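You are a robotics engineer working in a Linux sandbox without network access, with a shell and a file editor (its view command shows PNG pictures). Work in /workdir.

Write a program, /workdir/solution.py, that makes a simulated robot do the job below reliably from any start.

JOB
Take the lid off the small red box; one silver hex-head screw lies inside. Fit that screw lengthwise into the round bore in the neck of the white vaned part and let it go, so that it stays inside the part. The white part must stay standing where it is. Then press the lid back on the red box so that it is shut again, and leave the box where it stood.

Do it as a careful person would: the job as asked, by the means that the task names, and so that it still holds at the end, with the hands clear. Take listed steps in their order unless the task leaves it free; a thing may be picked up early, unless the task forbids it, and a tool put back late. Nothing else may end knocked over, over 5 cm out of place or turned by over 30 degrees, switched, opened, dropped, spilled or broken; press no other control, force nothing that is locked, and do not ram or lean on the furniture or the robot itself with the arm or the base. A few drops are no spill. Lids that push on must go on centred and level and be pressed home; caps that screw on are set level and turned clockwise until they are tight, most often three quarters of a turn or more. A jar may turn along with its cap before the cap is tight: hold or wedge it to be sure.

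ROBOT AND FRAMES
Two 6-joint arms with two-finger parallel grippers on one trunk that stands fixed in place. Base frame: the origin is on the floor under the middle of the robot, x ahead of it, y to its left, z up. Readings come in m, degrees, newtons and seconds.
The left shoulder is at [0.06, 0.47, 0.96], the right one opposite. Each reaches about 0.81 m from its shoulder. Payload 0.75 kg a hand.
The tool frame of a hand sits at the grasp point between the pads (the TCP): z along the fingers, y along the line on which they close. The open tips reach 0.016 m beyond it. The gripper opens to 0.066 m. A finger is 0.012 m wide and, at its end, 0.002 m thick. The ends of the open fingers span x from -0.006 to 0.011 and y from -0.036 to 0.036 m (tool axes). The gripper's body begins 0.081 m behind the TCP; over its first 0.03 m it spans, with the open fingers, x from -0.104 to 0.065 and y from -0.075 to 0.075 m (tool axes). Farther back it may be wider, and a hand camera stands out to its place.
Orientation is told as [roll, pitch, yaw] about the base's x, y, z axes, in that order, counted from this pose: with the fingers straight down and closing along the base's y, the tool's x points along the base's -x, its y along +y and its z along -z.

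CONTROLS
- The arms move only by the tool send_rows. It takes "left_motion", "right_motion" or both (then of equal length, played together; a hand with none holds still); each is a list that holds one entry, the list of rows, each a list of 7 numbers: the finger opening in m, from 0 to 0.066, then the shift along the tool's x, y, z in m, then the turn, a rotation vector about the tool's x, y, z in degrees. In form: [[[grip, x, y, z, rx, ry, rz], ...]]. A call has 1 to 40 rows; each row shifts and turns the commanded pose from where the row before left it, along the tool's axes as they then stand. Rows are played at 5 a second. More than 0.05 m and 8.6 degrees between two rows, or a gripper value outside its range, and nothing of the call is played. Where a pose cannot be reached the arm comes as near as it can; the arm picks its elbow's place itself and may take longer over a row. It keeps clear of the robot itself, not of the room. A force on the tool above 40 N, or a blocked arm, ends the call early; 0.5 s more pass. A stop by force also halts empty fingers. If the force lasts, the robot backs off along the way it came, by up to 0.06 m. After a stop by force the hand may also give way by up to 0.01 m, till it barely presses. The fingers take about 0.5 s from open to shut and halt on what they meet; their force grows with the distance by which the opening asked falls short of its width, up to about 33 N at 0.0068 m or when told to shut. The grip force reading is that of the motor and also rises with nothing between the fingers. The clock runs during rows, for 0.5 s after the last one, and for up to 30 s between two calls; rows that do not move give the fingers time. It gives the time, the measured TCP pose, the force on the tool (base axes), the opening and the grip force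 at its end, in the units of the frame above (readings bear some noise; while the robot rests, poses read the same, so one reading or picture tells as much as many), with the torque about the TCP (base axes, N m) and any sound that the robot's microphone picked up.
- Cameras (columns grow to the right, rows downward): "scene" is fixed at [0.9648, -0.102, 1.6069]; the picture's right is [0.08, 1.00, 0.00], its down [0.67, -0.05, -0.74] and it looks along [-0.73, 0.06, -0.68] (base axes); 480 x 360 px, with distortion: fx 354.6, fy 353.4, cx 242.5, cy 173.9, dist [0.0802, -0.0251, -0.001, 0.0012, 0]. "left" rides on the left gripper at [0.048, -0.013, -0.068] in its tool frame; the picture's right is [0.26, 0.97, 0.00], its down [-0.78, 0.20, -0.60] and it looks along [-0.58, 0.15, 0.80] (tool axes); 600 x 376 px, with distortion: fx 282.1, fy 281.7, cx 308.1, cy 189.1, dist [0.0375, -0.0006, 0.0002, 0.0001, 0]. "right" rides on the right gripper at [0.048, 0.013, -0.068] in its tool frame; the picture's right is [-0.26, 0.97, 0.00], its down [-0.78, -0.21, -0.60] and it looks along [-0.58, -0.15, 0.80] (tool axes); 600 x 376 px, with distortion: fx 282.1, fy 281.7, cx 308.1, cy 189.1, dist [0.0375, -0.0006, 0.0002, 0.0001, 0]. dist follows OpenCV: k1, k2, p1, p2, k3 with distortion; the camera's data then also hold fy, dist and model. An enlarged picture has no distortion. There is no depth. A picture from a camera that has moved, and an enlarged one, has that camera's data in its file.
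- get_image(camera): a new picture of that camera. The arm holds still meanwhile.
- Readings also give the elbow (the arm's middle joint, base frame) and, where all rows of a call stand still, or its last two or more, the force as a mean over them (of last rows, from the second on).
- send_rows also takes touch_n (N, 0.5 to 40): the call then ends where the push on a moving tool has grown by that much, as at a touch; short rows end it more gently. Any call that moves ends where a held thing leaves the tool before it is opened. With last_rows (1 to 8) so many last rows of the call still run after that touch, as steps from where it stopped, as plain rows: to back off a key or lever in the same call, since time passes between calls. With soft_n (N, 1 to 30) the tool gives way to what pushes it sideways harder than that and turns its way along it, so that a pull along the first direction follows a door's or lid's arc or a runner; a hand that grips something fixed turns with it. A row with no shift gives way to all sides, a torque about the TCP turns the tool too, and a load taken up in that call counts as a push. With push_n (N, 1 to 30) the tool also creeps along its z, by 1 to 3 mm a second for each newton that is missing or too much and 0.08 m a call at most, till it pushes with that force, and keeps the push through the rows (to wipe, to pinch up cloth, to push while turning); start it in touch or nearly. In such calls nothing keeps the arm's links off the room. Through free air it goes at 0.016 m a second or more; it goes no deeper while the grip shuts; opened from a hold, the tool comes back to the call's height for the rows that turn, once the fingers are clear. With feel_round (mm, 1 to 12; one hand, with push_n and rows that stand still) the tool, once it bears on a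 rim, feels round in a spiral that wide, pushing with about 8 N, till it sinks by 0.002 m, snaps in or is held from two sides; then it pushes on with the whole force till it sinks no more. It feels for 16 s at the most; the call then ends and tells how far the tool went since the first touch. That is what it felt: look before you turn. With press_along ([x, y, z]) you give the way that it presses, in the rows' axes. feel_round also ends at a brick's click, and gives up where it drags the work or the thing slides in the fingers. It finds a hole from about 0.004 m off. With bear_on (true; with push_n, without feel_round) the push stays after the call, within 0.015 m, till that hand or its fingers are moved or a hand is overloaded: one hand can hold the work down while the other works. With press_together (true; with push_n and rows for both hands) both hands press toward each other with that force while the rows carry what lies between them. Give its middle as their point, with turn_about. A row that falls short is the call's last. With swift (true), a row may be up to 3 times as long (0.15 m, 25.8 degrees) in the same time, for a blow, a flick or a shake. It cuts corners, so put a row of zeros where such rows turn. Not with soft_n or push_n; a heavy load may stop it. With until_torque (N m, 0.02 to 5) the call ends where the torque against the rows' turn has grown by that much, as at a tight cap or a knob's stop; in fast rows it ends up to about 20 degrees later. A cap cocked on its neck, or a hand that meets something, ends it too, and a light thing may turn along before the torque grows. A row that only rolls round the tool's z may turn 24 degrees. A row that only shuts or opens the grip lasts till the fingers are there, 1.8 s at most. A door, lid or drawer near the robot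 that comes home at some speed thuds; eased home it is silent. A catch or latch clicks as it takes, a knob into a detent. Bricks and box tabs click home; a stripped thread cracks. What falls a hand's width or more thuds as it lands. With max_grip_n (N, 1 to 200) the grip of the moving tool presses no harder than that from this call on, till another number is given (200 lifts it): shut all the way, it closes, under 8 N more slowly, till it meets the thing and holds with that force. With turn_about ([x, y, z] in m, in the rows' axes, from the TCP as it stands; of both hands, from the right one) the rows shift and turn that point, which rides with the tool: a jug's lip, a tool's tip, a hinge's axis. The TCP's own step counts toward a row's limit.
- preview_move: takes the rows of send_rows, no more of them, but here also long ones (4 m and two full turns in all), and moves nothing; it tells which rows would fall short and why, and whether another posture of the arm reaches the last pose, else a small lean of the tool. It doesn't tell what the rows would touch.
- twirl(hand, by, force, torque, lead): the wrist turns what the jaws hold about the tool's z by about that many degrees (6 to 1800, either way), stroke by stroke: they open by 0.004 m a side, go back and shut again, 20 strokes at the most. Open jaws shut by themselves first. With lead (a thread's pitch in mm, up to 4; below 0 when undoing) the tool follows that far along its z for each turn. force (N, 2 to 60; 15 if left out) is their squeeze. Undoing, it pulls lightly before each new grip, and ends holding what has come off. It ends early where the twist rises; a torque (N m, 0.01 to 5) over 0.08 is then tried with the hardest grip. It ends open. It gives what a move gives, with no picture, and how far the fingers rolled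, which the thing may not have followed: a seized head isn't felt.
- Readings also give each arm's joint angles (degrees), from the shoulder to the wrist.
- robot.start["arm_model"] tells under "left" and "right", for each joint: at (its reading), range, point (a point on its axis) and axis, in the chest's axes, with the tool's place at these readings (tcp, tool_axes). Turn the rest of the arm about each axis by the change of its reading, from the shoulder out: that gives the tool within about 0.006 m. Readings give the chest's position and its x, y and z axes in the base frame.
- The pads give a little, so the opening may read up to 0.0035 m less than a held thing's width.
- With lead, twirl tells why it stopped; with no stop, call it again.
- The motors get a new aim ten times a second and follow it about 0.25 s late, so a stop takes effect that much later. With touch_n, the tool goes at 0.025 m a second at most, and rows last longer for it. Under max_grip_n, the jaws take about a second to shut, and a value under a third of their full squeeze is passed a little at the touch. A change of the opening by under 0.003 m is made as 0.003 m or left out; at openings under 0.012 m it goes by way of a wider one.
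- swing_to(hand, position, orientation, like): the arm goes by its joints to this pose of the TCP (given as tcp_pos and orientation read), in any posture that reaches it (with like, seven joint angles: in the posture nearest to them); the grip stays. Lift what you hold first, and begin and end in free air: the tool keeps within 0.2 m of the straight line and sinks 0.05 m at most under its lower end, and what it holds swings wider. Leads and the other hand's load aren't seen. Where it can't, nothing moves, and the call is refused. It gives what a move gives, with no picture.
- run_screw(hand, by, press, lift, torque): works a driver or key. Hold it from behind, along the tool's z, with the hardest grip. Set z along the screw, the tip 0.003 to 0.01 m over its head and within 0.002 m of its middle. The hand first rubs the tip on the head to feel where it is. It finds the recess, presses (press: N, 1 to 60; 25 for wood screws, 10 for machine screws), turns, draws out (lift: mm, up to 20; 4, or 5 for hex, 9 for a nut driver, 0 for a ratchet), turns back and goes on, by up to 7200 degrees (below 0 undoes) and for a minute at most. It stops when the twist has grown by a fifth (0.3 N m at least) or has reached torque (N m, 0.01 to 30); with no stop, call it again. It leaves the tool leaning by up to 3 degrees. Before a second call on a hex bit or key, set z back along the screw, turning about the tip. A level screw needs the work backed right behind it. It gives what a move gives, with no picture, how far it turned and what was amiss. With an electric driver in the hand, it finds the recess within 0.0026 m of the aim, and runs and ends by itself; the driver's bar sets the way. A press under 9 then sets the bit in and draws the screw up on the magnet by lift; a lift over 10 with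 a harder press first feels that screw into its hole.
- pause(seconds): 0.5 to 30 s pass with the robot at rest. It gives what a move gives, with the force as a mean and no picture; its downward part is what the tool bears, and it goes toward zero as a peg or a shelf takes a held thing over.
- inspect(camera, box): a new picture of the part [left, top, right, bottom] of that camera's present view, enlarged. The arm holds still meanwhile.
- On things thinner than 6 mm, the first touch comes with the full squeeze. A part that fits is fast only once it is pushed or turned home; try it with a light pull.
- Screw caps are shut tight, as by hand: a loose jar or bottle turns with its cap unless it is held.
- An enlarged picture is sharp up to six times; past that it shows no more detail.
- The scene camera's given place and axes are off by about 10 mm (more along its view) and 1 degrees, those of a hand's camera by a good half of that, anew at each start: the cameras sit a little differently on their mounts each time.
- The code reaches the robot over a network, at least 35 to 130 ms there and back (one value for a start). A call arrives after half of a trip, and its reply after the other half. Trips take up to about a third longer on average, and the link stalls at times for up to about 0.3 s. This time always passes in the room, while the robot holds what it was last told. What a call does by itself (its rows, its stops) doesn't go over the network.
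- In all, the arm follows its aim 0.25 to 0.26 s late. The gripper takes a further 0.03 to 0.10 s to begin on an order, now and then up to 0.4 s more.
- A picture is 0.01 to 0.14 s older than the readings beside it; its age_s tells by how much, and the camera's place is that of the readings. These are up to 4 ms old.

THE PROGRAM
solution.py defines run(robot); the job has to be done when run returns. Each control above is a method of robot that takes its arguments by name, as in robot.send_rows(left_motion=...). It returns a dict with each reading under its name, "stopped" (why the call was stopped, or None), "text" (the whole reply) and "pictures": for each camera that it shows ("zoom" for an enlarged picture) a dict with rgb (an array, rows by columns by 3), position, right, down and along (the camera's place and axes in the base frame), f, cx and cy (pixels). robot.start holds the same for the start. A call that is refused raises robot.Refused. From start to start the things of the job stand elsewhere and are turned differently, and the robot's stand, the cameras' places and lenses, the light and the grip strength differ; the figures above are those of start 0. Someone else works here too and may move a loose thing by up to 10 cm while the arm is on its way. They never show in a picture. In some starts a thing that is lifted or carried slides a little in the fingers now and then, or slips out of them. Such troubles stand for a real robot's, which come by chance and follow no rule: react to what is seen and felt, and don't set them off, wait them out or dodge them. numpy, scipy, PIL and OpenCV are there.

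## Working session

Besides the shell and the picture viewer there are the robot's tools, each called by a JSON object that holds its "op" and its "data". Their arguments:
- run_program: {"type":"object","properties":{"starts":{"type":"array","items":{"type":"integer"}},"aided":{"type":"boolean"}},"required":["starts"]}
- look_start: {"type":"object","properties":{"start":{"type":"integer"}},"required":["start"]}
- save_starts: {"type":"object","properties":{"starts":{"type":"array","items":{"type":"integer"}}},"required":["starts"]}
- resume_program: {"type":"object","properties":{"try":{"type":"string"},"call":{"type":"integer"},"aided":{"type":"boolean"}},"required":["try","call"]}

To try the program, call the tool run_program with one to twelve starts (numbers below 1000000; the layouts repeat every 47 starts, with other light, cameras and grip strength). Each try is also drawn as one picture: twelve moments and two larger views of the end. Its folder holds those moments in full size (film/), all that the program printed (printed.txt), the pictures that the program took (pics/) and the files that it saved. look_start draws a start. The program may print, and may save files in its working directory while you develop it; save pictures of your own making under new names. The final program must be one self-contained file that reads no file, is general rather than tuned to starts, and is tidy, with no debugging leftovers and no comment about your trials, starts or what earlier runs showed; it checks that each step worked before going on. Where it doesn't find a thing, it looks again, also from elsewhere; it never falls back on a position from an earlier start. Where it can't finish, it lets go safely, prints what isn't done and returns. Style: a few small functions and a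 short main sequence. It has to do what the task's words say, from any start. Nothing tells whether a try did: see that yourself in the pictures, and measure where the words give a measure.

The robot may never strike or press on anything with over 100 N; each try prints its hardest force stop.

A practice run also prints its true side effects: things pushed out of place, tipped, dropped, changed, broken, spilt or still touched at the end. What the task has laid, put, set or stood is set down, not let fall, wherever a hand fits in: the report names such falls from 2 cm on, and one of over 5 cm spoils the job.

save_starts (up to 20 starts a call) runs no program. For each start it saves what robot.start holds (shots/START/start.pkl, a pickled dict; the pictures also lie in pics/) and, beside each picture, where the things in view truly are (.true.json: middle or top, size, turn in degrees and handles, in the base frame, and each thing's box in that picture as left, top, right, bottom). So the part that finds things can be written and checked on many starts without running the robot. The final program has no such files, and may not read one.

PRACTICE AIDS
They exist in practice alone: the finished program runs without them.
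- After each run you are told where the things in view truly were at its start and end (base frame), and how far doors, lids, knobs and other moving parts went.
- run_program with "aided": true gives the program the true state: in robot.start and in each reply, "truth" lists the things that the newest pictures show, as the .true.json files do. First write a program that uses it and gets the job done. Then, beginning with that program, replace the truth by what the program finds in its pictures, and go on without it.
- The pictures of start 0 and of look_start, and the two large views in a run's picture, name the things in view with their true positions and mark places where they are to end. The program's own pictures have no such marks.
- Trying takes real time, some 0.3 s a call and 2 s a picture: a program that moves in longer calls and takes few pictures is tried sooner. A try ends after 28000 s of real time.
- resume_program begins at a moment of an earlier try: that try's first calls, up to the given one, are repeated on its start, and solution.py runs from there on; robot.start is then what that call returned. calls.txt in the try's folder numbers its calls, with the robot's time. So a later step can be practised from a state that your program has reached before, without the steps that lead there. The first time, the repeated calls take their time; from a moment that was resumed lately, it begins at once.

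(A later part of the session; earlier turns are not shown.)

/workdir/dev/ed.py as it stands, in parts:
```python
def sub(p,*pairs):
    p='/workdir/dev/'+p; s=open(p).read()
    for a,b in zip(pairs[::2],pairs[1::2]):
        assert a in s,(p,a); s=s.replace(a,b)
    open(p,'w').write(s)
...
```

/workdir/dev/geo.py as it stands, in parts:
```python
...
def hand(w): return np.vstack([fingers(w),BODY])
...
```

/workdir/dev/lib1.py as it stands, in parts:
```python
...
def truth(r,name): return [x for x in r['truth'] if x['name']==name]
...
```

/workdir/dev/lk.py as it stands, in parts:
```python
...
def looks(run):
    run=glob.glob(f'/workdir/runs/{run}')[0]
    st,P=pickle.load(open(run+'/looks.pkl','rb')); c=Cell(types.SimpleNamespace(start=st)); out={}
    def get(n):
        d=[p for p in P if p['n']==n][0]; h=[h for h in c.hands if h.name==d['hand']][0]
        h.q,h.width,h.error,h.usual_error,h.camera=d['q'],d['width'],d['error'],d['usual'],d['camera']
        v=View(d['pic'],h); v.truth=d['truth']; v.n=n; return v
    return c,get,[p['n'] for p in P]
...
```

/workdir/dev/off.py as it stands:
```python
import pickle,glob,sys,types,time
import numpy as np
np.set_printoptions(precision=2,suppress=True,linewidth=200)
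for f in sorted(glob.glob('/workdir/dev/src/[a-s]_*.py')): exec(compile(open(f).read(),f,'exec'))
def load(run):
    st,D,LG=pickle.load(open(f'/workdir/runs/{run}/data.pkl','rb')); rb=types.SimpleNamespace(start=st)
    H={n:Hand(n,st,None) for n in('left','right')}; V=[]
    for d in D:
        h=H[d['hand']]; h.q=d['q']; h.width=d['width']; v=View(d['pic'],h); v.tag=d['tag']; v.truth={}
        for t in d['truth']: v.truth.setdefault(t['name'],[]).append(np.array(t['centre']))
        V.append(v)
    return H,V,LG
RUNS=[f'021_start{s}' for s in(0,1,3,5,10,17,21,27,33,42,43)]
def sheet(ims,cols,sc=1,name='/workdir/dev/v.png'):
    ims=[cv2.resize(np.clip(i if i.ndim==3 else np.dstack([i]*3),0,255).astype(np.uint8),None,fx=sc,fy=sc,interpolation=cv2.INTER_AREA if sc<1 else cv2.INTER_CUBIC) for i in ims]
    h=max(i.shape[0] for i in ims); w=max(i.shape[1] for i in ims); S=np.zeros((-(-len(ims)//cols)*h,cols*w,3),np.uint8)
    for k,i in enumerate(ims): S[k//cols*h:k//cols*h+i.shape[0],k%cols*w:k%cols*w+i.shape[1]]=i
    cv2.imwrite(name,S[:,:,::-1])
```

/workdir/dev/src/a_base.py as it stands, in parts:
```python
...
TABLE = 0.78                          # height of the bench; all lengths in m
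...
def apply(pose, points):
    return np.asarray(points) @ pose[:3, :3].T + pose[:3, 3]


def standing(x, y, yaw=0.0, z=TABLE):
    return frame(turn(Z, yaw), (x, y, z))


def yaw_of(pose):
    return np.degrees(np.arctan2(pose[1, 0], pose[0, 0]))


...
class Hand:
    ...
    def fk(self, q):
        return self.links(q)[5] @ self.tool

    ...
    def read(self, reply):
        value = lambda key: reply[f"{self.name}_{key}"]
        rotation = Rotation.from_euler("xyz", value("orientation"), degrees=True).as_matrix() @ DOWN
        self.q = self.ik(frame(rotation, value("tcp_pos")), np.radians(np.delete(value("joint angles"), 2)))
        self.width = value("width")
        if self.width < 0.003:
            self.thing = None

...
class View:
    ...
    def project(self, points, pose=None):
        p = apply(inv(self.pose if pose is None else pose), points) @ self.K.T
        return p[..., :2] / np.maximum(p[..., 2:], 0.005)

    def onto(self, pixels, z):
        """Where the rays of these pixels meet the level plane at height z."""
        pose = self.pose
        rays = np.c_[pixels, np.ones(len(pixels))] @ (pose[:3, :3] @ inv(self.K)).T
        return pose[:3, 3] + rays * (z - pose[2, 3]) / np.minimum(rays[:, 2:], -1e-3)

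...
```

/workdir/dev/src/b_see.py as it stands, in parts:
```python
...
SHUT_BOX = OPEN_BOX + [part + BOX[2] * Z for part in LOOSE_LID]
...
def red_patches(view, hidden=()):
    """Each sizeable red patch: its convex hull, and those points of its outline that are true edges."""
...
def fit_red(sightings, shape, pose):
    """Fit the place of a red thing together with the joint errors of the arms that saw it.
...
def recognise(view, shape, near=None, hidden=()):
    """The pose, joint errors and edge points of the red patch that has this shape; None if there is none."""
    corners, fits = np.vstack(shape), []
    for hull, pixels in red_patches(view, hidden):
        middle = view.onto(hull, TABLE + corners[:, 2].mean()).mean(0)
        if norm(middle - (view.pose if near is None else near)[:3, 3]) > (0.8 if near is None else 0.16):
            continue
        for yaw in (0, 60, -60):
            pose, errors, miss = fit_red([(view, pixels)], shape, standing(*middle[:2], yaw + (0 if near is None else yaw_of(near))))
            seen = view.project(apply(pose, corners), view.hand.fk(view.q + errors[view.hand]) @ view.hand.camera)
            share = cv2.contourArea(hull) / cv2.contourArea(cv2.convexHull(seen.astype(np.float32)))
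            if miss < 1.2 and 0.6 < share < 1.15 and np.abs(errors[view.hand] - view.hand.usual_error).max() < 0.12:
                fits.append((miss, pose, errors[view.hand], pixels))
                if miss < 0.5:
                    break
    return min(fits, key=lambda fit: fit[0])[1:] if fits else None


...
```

```bash
cd /workdir && cat dev/debug.py dev/ev.py dev/lk.py dev/p2.py dev/pall.sh dev/show.sh dev/build.sh dev/ed.py; cat dev/rs.py | head -60
```

```text
import time, pickle
np.set_printoptions(precision=1, suppress=True, linewidth=220)
class Watch:
    def __init__(s, robot):
        s.robot, s.start, s.Refused, s.truth, s.t, s.n, s.pics = robot, robot.start, robot.Refused, {}, 0, 0, []
        s.take(robot.start)
    def take(s, r):
        s.t = r.get("time_s", s.t)
        for k in s.truth: s.truth[k]["old"] = "~"
        for t in r.get("truth", []) or []: s.truth[t["name"]] = dict(t, old="")
        for l in r["text"].splitlines():
            if not l.startswith(("left_", "right_", "chest", "time_s", "truth", "arm_model")) and s.n and "picture" not in l and "joints allow" not in l and "so far" not in l and l != "taken": print("   TEXT", s.n, l[:260])
    def __getattr__(s, k):
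        def f(**a):
            r = getattr(s.robot, k)(**a); s.n += 1; s.take(r); return r
        return f
def watch(robot):
    global W
    W = Watch(robot); return W
def note(*a): print("%3d" % W.n, *a)
def state():
    out = []
    for k, n in (("parts box", "B"), ("parts box lid", "L"), ("boxed bolt", "S"), ("calibration master", "W")):
        t = W.truth.get(k)
        if t: out.append("%s%s(%.1f %.1f %.1f y%d t%d)" % (n, t["old"], *(np.array(t["centre"]) * 1e3), t["yaw"], t["tilt"]))
    return " ".join(out)
def off_truth(name, pose):
    t = W.truth.get({"box": "parts box", "lid": "parts box lid"}[name])
    return t and ("off", (pose[:2, 3] - t["centre"][:2]) * 1e3)
def snapshot(cell, hand=None):
    if W.truth: W.get_image(camera=hand.name if hand else "scene")
_look = Hand.look
def _logged(self):
    p = self.call("get_image", camera=self.name)["pictures"][self.name]
    W.pics.append(dict(n=W.n, hand=self.name, pic=p, q=self.q, width=self.width, error=self.error, usual=self.usual_error, camera=self.camera, truth={k: dict(v) for k, v in W.truth.items()}))
    return View(p, self)
Hand.look = _logged
_run = run
def run(robot):
    t = time.process_time()
    try: _run(robot)
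    finally:
        print("cpu", round(time.process_time() - t), "sim", W.t, "calls", W.n)
        pickle.dump((dict(robot.start), W.pics), open("looks.pkl", "wb"))
exec(open('/workdir/dev/lk.py').read().split("if __name__")[0])
def note(*a): pass
MODE=sys.argv[1]
src=open('/workdir/dev/src/b_see.py').read()
if 'S' in MODE: src=src.replace("good = (sample(clear","good = (levels[:, 0] - levels[:, -1] > 14) & (sample(clear")
if 'C' in MODE: src=src.replace("dent < 0.04 * np.sqrt(cv2.contourArea(hull))","dent < 2").replace("shape[0] is OPEN_BOX[0] and","False and")
if 'B' in MODE: src=src.replace("np.maximum(whole, -misses(LABEL))","(lambda l: np.where(np.abs(l) < np.abs(whole), l, whole))(np.maximum(whole, -misses(LABEL)))")
exec(src)
out={}
for f in sorted(glob.glob('/workdir/runs/*/looks.pkl')):
    run=f.split('/')[-2]
    if run[:3] not in sys.argv[2].split(','): continue
    try: c,get,ns=looks(run)
    except Exception as e: continue
    for n in ns:
        v=get(n); T=v.truth; B,L=T.get('parts box'),T.get('parts box lid')
        if not B or not L or B['old'] or v.width<0.06 or not v.hand.usual_error.any(): continue
        v.hand.error=v.hand.usual_error
        box=standing(*B['centre'][:2],B['yaw']+90); cen=box[:3,3]+.035*Z
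        if norm(v.pose[:3,3]-cen)>.24 or norm(v.project(cen)-v.project(apply(v.pose@inv(v.hand.camera),v.hand.camera[:3,3]*[1,0,1]+.17*turn(Y,-21)@Z)))>50: continue
        shut=norm(np.subtract(B['centre'],L['centre'])[:2])<0.01
        hid=[] if shut else [apply(standing(*L['centre'][:2],L['yaw']+90),np.vstack(LOOSE_LID))]
        r=recognise(v,SHUT_BOX if shut else OPEN_BOX,box,hid)
        out[run,n]=None if r is None else ((r[0]-box)[:2,3]*1e3,np.degrees(np.abs(r[1]-v.hand.usual_error).max()),len(r[2]))
pickle.dump(out,open(f'/tmp/ev_{MODE}.pkl','wb'))
ok=[o for o in out.values() if o]
print(MODE,len(out),'fail',len(out)-len(ok),'err>2',sum(o[1]>2 for o in ok),'rms err',np.sqrt(np.mean([o[1]**2 for o in ok])).round(2),'rms off',np.sqrt(np.mean([o[0]**2 for o in ok],0)))
print('  ',[(k[0][:3]+k[0][9:],k[1],o and round(o[1],1)) for k,o in out.items() if o is None or o[1]>2])
def note(*a): print(*a)
exec(open('/workdir/dev/off.py').read())
def looks(run):
    run=glob.glob(f'/workdir/runs/{run}')[0]
    st,P=pickle.load(open(run+'/looks.pkl','rb')); c=Cell(types.SimpleNamespace(start=st)); out={}
    def get(n):
        d=[p for p in P if p['n']==n][0]; h=[h for h in c.hands if h.name==d['hand']][0]
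        h.q,h.width,h.error,h.usual_error,h.camera=d['q'],d['width'],d['error'],d['usual'],d['camera']
        v=View(d['pic'],h); v.truth=d['truth']; v.n=n; return v
    return c,get,[p['n'] for p in P]
def lab(v,im=None):
    im=np.ascontiguousarray(np.clip(v.rgb if im is None else im,0,255).astype(np.uint8)); cv2.putText(im,f'{v.n} {v.hand.name}',(5,20),0,.7,(255,255,0),2); return im
if __name__=='__main__':
    c,get,ns=looks(sys.argv[1]); print(ns)
    sel=[n for n in ns if int(sys.argv[2])<=n<=int(sys.argv[3])]
    sheet([lab(get(n)) for n in sel],3,float(sys.argv[4]) if len(sys.argv)>4 else .75)
def note(*a): pass
exec(open('/workdir/dev/off.py').read())
sys.path.insert(0,'/workdir/dev'); from lay import things
def fake(s):
    st=pickle.load(open(f'/workdir/shots/{s}/start.pkl','rb')); c=Cell(types.SimpleNamespace(start=st))
    th=things(s)+(things(s+47) if s+47<60 else []); g=lambda n:sorted({tuple(t['centre'][:2]) for t in th if t['name']==n})
    b=g('parts box')[0]; w=g('calibration master')[0]; cs=[x for x in g('swirler casting') if x[0]<.72]
    nom=min((.38,.43,.48),key=lambda x:abs(x-b[0])) if not cs else round(cs[0][0]-.18,2)
    if not cs: cs=[(nom+.18,-.135),(nom+.19,.005)]
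    if len(cs)==1 and cs[0][1]>-.05: cs=[(cs[0][0]-.01,cs[0][1]-.14),cs[0]]; nom=cs[0][0]-.18
    c.box=standing(*b); c.mouth=np.r_[w,PART_TOP]; P=BENCH[...,:2]
    tall=np.any([norm(P-x,axis=2)<.055 for x in cs],0)|(P[...,0]>nom+.28)
    right=min(max(cs[0][1]-.215,-.43),b[1]-.1)
    taken=tall|(P[...,0]<nom-.16)|(P[...,1]<right)|(norm(P-w,axis=2)<.06)
    for h in c.hands: h.q=h.posture(home(h))
    c.free,c.tall=[CELL*distance_transform_edt(~m) for m in(taken,tall)]
    return c
if __name__=='__main__':
  for s in map(int,sys.argv[1:]):
    c=fake(s); t=time.time()
    try:
        box=c.box; stand=box if opening_plan(c,box) else working_place(c); A,grip,push,inw=opening_plan(c,stand); c.box=stand
        ang=lambda p:(round(np.degrees(np.arctan2(p[1,2],p[0,2]))),round(np.degrees(np.arccos(-p[2,2]))))
        A.q=A.posture(lid_on(stand)@grip); spot=bare_spot(c,A,grip,stand); B=c.other(A)
        print(s,box[:2,3],c.mouth[:2],A.name,'lean',ang(grip)[1],'stand',(stand-box)[:2,3],round(yaw_of(stand)),'push',ang(push),round(np.degrees(np.arccos(abs(push[2,0])/np.sqrt(1-push[2,2]**2)*.9999))),np.degrees(B.posture(stand@push)).round(),'spot',(spot-stand)[:2,3],round(yaw_of(spot)),end=' ')
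        for h in c.hands: h.q=h.posture(home(h))
        for h in c.hands:
            g=screw_plan(c,h,stand@frame(position=(0,.012,FLOOR)),stand)
            if g is not None: g=g[1]; p,d=insertion(c,h,g); print(h.name[0],ang(g),round(g[1,3],3),'ins',ang(p),'up' if p[2,0]>0 else 'down',d,end=' ')
        print(round(time.time()-t,1))
    except Trouble as e: print(s,c.box[:2,3],c.mouth[:2],e,round(time.time()-t,1))
export OMP_NUM_THREADS=1 OPENBLAS_NUM_THREADS=1; cd /workdir; (timeout 500 python3 dev/p2.py 3 7 25 33 42 45 22 43 19 12 34 13 35 39 26 1 36 11 44 8 46 9 20 > /tmp/p1.txt 2>&1 &  timeout 500 python3 dev/p2.py 30 15 17 32 37 40 4 16 21 23 27 29 6 14 24 10 31 28 41 18 0 38 2 5 > /tmp/p2.txt 2>&1; wait); cat /tmp/p1.txt /tmp/p2.txt | sed 's/  */ /g; s/0\././g; s/\. / /g'
# usage: show.sh RUN START [pattern to drop]
grep -v "streak\|  head \| mouth\|route${3:+\|$3}" /workdir/runs/$1_start$2/printed.txt | sed 's/\.0\b//g; s/  */ /g' | cut -c1-${W:-170}
cd /workdir
if [ "$1" = final ]; then cat dev/src/[a-s]_*.py | grep -v '# dbg$' > solution.py; else cat dev/src/[a-s]_*.py dev/debug.py $2 > solution.py; fi
python3 -c "import ast;ast.parse(open('solution.py').read())"; wc -l solution.py
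def sub(p,*pairs):
    p='/workdir/dev/'+p; s=open(p).read()
    for a,b in zip(pairs[::2],pairs[1::2]):
        assert a in s,(p,a); s=s.replace(a,b)
    open(p,'w').write(s)
def cut(p,a,b,new):
    p='/workdir/dev/'+p; s=open(p).read(); i=s.index(a); j=s.index(b,i) if b else len(s)
    open(p,'w').write(s[:i]+new+s[j:])
# build a resume experiment: python3 dev/rs.py START body.py
import sys,pickle,glob,numpy as np
s=pickle.load(open('/workdir/shots/%s/start.pkl'%sys.argv[1],'rb'))
def lit(o):
    if isinstance(o,dict): return {k:lit(v) for k,v in o.items() if k not in('rgb','text','truth')}
    if isinstance(o,np.ndarray): return o.tolist()
    if isinstance(o,(list,tuple)): return [lit(v) for v in o]
    if isinstance(o,np.generic): return o.item()
    return o
src=''.join(open(f).read() for f in sorted(glob.glob('/workdir/dev/src/[a-s]_*.py')))+open('/workdir/dev/debug.py').read()
src+='\nS0=%r\n'%lit(s)+'''
def resumed(robot, grips=(0,0), settle=True):
    now=dict(robot.start); w=watch(robot); w.start=S0; cell=Cell(w); w.start=now
    for h,g in zip(cell.hands,grips):
        h.read(now); h.grip=g; h.aim=h.fk(h.q)
        if settle: h.settle(h.q)
    return cell
'''+open(sys.argv[2]).read()
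open('/workdir/solution.py','w').write(src)
```

```bash
cd /workdir && cp -r dev/src dev/src_bak4 && cat > /tmp/e.py <<'E'
exec(open('/workdir/dev/ed.py').read())
sub('src/b_see.py',
'''        for yaw in (0, 60, -60):
            pose, errors, miss = fit_red([(view, pixels)], shape, standing(*middle[:2], yaw + (0 if near is None else yaw_of(near))))
''','''        guesses = [standing(*middle[:2], yaw + (0 if near is None else yaw_of(near))) for yaw in (0, 60, -60)]
        for guess in guesses if near is None else [near] + guesses:
            pose, errors, miss = fit_red([(view, pixels)], shape, guess)
''')
E
python3 /tmp/e.py; export OMP_NUM_THREADS=1; time python3 dev/ev.py A 092,095,109
```

```text
A 146 fail 1 err>2 0 rms err 0.59 rms off [3.68 5.12]
   [('1093', 76, None)]
real	0m14.560s
user	0m14.496s
sys	0m0.594s
```

```bash
cd /workdir && cat > /tmp/d.py <<'E'
exec(open('/workdir/dev/lk.py').read().split("if __name__")[0])
for run,n in (('109_start3',76),('095_start3',78),('095_start4',148)):
    c,get,ns=looks(run); v=get(n); B=v.truth['parts box']; v.hand.error=v.hand.usual_error
    box=standing(*B['centre'][:2],B['yaw']+90); corners=np.vstack(SHUT_BOX)
    for hull,pixels in red_patches(v):
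        middle=v.onto(hull,TABLE+corners[:,2].mean()).mean(0)
        pose,errors,miss=fit_red([(v,pixels)],SHUT_BOX,box)
        seen=v.project(apply(pose,corners),v.hand.fk(v.q+errors[v.hand])@v.hand.camera)
        print(run,n,(middle-box[:3,3])*1e3,miss,cv2.contourArea(hull)/cv2.contourArea(cv2.convexHull(seen.astype(np.float32))),np.degrees(errors[v.hand]-v.hand.usual_error),len(pixels))
E
python3 /tmp/d.py
```

```text
109_start3 76 [ 174.06 -228.85   38.1 ] 0.4720473914535367 1.0639994711340774 [-0.13 -0.62  0.52  0.46  1.64 -0.13] 102
095_start3 78 [124.68 -57.05  38.1 ] 0.2758798709551648 1.019290228363165 [-0.03 -0.31  0.39  1.18  0.68  0.08] 120
095_start4 148 [ 46.22 -75.86  38.1 ] 0.30993000939866416 0.9845423693482652 [ 0.03 -0.06  0.07 -0.31  0.67 -0.25] 128
```

```bash
cd /workdir && cat > /tmp/e.py <<'E'
exec(open('/workdir/dev/ed.py').read())
sub('src/b_see.py',
'''view.onto(hull, TABLE + corners[:, 2].mean()).mean(0)''','''view.onto([(hull.min(0) + hull.max(0)) / 2], TABLE + corners[:, 2].mean())[0]''')
E
python3 /tmp/e.py; export OMP_NUM_THREADS=1; time python3 dev/ev.py A 092,095,109; ls dev; cat dev/off.py
```

```text
A 146 fail 0 err>2 0 rms err 0.6 rms off [3.69 5.13]
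   []
V.pkl
a1.py
a2.py
a3.py
a4.py
a5.py
a6.py
b1.py
b2.py
b3.py
b4.py
b5.py
b6.py
b7.py
boxfit.pkl
boxviews.pkl
build.sh
c1.py
cal_021_start0.pkl
cal_021_start1.pkl
cal_021_start10.pkl
cal_021_start17.pkl
cal_021_start21.pkl
cal_021_start27.pkl
cal_021_start3.pkl
cal_021_start33.pkl
cal_021_start42.pkl
cal_021_start43.pkl
cal_021_start5.pkl
d1.py
d2.py
debug.py
e1.py
e10.py
e11.py
e12.py
e13.py
e14.py
e15.py
e2.py
e3.py
e4.py
e5.py
e6.py
e7.py
e8.py
e9.py
ed.py
ev.py
geo.py
h.py
hands.png
kin.py
lay.py
lib0.py
lib1.py
lk.py
mk.sh
mk1.sh
mk2.sh
mont.py
o1.py
o2.py
o3.py
o4.py
o5.py
o6.py
o7.py
off.py
p1.py
p2.py
pall.sh
rs.py
scenes0.png
scenes1.png
scenes2.png
show.sh
src
src_bak1
src_bak2
src_bak3
src_bak4
t.py
t1.py
t2.py
t_collect.py
tipfit.py
v.png
vis.py
x0.py
x1.py
x2.py
import pickle,glob,sys,types,time
import numpy as np
np.set_printoptions(precision=2,suppress=True,linewidth=200)
for f in sorted(glob.glob('/workdir/dev/src/[a-s]_*.py')): exec(compile(open(f).read(),f,'exec'))
def load(run):
    st,D,LG=pickle.load(open(f'/workdir/runs/{run}/data.pkl','rb')); rb=types.SimpleNamespace(start=st)
    H={n:Hand(n,st,None) for n in('left','right')}; V=[]
    for d in D:
        h=H[d['hand']]; h.q=d['q']; h.width=d['width']; v=View(d['pic'],h); v.tag=d['tag']; v.truth={}
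        for t in d['truth']: v.truth.setdefault(t['name'],[]).append(np.array(t['centre']))
        V.append(v)
    return H,V,LG
RUNS=[f'021_start{s}' for s in(0,1,3,5,10,17,21,27,33,42,43)]
def sheet(ims,cols,sc=1,name='/workdir/dev/v.png'):
    ims=[cv2.resize(np.clip(i if i.ndim==3 else np.dstack([i]*3),0,255).astype(np.uint8),None,fx=sc,fy=sc,interpolation=cv2.INTER_AREA if sc<1 else cv2.INTER_CUBIC) for i in ims]
    h=max(i.shape[0] for i in ims); w=max(i.shape[1] for i in ims); S=np.zeros((-(-len(ims)//cols)*h,cols*w,3),np.uint8)
    for k,i in enumerate(ims): S[k//cols*h:k//cols*h+i.shape[0],k%cols*w:k%cols*w+i.shape[1]]=i
    cv2.imwrite(name,S[:,:,::-1])
real	0m14.649s
user	0m14.473s
sys	0m0.574s
```

```bash
cd /workdir && grep -h "held lid\|gripped screw\|over bore\|in bore\|released\|at screw\|^ *[0-9]* screw\|left the tool" runs/109_start{0,1,3,6}/printed.txt | sed 's/  */ /g' | cut -c1-220
```

```text
 78 screw True [-0.5 16.1] -0.0 B(436.0 81.0 802.0 y-90 t0) L(513.0 224.0 790.0 y-60 t0) S(436.0 97.0 793.0 y-90 t0) W(367.0 327.0 860.0 y79 t0)
 90 at screw left 0.0064209268033759434 -0.14 [ 0.3 0.6 -1. ] B(436.0 81.0 802.0 y-90 t0) L(513.0 224.0 790.0 y-60 t0) S(436.0 97.0 793.0 y-90 t0) W(367.0 327.0 860.0 y79 t0)
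 92 gripped screw 0.0085 B(436.0 81.0 802.0 y-90 t0) L(513.0 224.0 790.0 y-60 t0) S(435.0 96.0 793.0 y-90 t1) W(367.0 327.0 860.0 y79 t0)
 TEXT 93 stopped in row 6 (left hand): the held thing left the tool; the commanded pose is now the measured one
fit_screw: stopped in row 6 (left hand): the held thing left the tool; the commanded pose is now the measured one
102 screw True [ 8.7 13. ] -7.5 B(436.0 81.0 802.0 y-90 t0) L(513.0 224.0 790.0 y-60 t0) S(447.0 94.0 792.0 y-94 t60) W(367.0 327.0 860.0 y79 t0)
114 at screw left 0.005 0.0 [-1.2 -0.2 -1.7] B(437.0 81.0 802.0 y-90 t0) L(513.0 224.0 790.0 y-60 t0) S(448.0 94.0 792.0 y-94 t60) W(367.0 327.0 860.0 y79 t0)
116 gripped screw 0.0083 B(434.0 82.0 802.0 y-89 t0) L(513.0 224.0 790.0 y-60 t0) S(444.0 95.0 793.0 y-94 t58) W(367.0 327.0 860.0 y79 t0)
124 over bore 0.008 B(434.0 82.0 802.0 y-89 t0) L(513.0 224.0 790.0 y-60 t0) S(368.0 325.0 980.0 y-35 t87) W(367.0 327.0 860.0 y79 t0)
126 in bore 0.0083 [-0.1 -0.4 -2.1] B(434.0 82.0 802.0 y-89 t0) L(513.0 224.0 790.0 y-60 t0) S(368.0 325.0 958.0 y-32 t88) W(367.0 327.0 860.0 y79 t0)
128 released 0.014 B(434.0 82.0 802.0 y-89 t0) L(513.0 224.0 790.0 y-60 t0) S(368.0 321.0 953.0 y-87 t81) W(367.0 327.0 860.0 y79 t0)
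129 released 0.0172 B(434.0 82.0 802.0 y-89 t0) L(513.0 224.0 790.0 y-60 t0) S(366.0 331.0 951.0 y148 t96) W(367.0 327.0 860.0 y79 t0)
130 released 0.0263 B(434.0 82.0 802.0 y-89 t0) L(513.0 224.0 790.0 y-60 t0) S(364.0 335.0 951.0 y144 t97) W(367.0 327.0 860.0 y79 t0)
150 held lid [ 1.5 0.1 -0.3] [-0.2 0.1 0.1] [0.1 0.1 0.1]
 79 screw True [ 2.1 17. ] -2.9 B(387.0 -115.0 802.0 y-87 t0) L(385.0 -268.0 790.0 y-89 t0) S(387.0 -97.0 793.0 y-88 t0) W(433.0 131.0 860.0 y160 t0)
 91 at screw right 0.011 0.0 [-0.8 -0.7 -2.3] B(387.0 -115.0 802.0 y-87 t0) L(385.0 -268.0 790.0 y-89 t0) S(387.0 -97.0 793.0 y-88 t0) W(433.0 131.0 860.0 y160 t0)
 93 gripped screw 0.0085 B(387.0 -115.0 802.0 y-88 t0) L(385.0 -268.0 790.0 y-89 t0) S(387.0 -98.0 793.0 y-91 t1) W(433.0 131.0 860.0 y160 t0)
101 over bore 0.014 B(387.0 -115.0 802.0 y-88 t0) L(385.0 -268.0 790.0 y-89 t0) S(432.0 133.0 984.0 y101 t91) W(433.0 131.0 860.0 y160 t0)
103 in bore 0.0085 [ 1.9 -1.4 -0.5] B(387.0 -115.0 802.0 y-88 t0) L(385.0 -268.0 790.0 y-89 t0) S(435.0 131.0 959.0 y88 t91) W(433.0 131.0 860.0 y160 t0)
105 released 0.0173 B(387.0 -115.0 802.0 y-88 t0) L(385.0 -268.0 790.0 y-89 t0) S(435.0 131.0 948.0 y122 t90) W(433.0 131.0 860.0 y160 t0)
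106 released 0.0173 B(387.0 -115.0 802.0 y-88 t0) L(385.0 -268.0 790.0 y-89 t0) S(435.0 130.0 948.0 y127 t90) W(433.0 131.0 860.0 y160 t0)
107 released 0.0265 B(387.0 -115.0 802.0 y-88 t0) L(385.0 -268.0 790.0 y-89 t0) S(435.0 126.0 835.0 y-70 t84) W(433.0 131.0 860.0 y160 t0)
124 held lid [-0.1 0. -4.4] [-0.2 0.1 -0.1] [0.1 0.1 0.2]
 99 screw True [0.7 2.5] -0.1 B(428.0 -224.0 802.0 y-66 t0) L(540.0 -290.0 790.0 y-100 t0) S(427.0 -221.0 793.0 y-66 t0) W(512.0 6.0 860.0 y-34 t0)
112 at screw right 0.012362535215825365 -0.14 [-0.5 -0.4 -0.4] B(428.0 -224.0 802.0 y-66 t0) L(540.0 -290.0 790.0 y-100 t0) S(427.0 -221.0 793.0 y-66 t0) W(512.0 6.0 860.0 y-34 t0)
114 gripped screw 0.0086 B(428.0 -224.0 802.0 y-66 t0) L(540.0 -290.0 790.0 y-100 t0) S(427.0 -221.0 793.0 y-67 t1) W(512.0 6.0 860.0 y-34 t0)
 TEXT 115 stopped in row 5 (right hand): the held thing left the tool; the commanded pose is now the measured one
fit_screw: stopped in row 5 (right hand): the held thing left the tool; the commanded pose is now the measured one
124 screw True [ 9.8 -1.7] -10.0 B(428.0 -224.0 802.0 y-66 t0) L(540.0 -290.0 790.0 y-100 t0) S(439.0 -220.0 792.0 y-72 t60) W(512.0 6.0 860.0 y-34 t0)
132 at screw right 0.005 0.0 [-0.3 -0.8 -0.5] B(428.0 -224.0 802.0 y-66 t0) L(540.0 -290.0 790.0 y-100 t0) S(438.0 -220.0 792.0 y-72 t60) W(512.0 6.0 860.0 y-34 t0)
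134 gripped screw 0.0086 B(427.0 -224.0 802.0 y-66 t0) L(540.0 -290.0 790.0 y-100 t0) S(438.0 -220.0 792.0 y-72 t60) W(512.0 6.0 860.0 y-34 t0)
142 over bore 0.008 B(427.0 -224.0 802.0 y-66 t0) L(540.0 -290.0 790.0 y-100 t0) S(513.0 9.0 982.0 y4 t87) W(512.0 6.0 860.0 y-34 t0)
144 in bore 0.0086 [ 0.6 0.4 -2.3] B(427.0 -224.0 802.0 y-66 t0) L(540.0 -290.0 790.0 y-100 t0) S(513.0 9.0 960.0 y5 t88) W(512.0 6.0 860.0 y-34 t0)
146 released 0.0179 B(427.0 -224.0 802.0 y-66 t0) L(540.0 -290.0 790.0 y-100 t0) S(514.0 8.0 951.0 y-5 t86) W(512.0 6.0 860.0 y-34 t0)
147 released 0.0186 B(427.0 -224.0 802.0 y-66 t0) L(540.0 -290.0 790.0 y-100 t0) S(514.0 8.0 951.0 y-4 t86) W(512.0 6.0 860.0 y-34 t0)
148 released 0.0266 B(427.0 -224.0 802.0 y-66 t0) L(540.0 -290.0 790.0 y-100 t0) S(512.0 10.0 835.0 y99 t90) W(512.0 6.0 860.0 y-34 t0)
167 held lid [-2.1 -0. -1.2] [-0.2 -0.5 0.2] [0.1 0.1 0.2]
103 screw True [ 1. 17.2] -7.8 B(447.0 -34.0 802.0 y-65 t0) L(363.0 -129.0 790.0 y-71 t0) S(440.0 -17.0 793.0 y-72 t0) W(465.0 121.0 860.0 y-125 t0)
116 at screw right -0.004420926803375943 0.14 [-1.2 -0.4 -2.8] B(448.0 -35.0 802.0 y-65 t0) L(363.0 -129.0 790.0 y-71 t0) S(441.0 -19.0 793.0 y-72 t0) W(465.0 121.0 860.0 y-125 t0)
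118 gripped screw 0.0087 B(449.0 -35.0 802.0 y-66 t0) L(363.0 -129.0 790.0 y-71 t0) S(443.0 -17.0 797.0 y-74 t0) W(465.0 121.0 860.0 y-125 t0)
126 over bore 0.014 B(449.0 -35.0 802.0 y-66 t0) L(363.0 -129.0 790.0 y-71 t0) S(464.0 125.0 980.0 y-78 t93) W(465.0 121.0 860.0 y-125 t0)
128 in bore 0.0084 [ 0.5 -0.3 -3.9] B(449.0 -35.0 802.0 y-66 t0) L(363.0 -129.0 790.0 y-71 t0) S(466.0 124.0 952.0 y-81 t94) W(465.0 121.0 860.0 y-125 t0)
130 released 0.0125 B(449.0 -35.0 802.0 y-66 t0) L(363.0 -129.0 790.0 y-71 t0) S(467.0 119.0 835.0 y-52 t90) W(465.0 121.0 860.0 y-125 t0)
131 released 0.0174 B(449.0 -35.0 802.0 y-66 t0) L(363.0 -129.0 790.0 y-71 t0) S(466.0 117.0 834.0 y-102 t94) W(465.0 121.0 860.0 y-125 t0)
132 released 0.0255 B(449.0 -35.0 802.0 y-66 t0) L(363.0 -129.0 790.0 y-71 t0) S(466.0 117.0 834.0 y-102 t94) W(465.0 121.0 860.0 y-125 t0)
154 held lid [-6. -0.1 -8.8] [ 0.2 -1. 0.1] [0.1 0.1 0.2]
```

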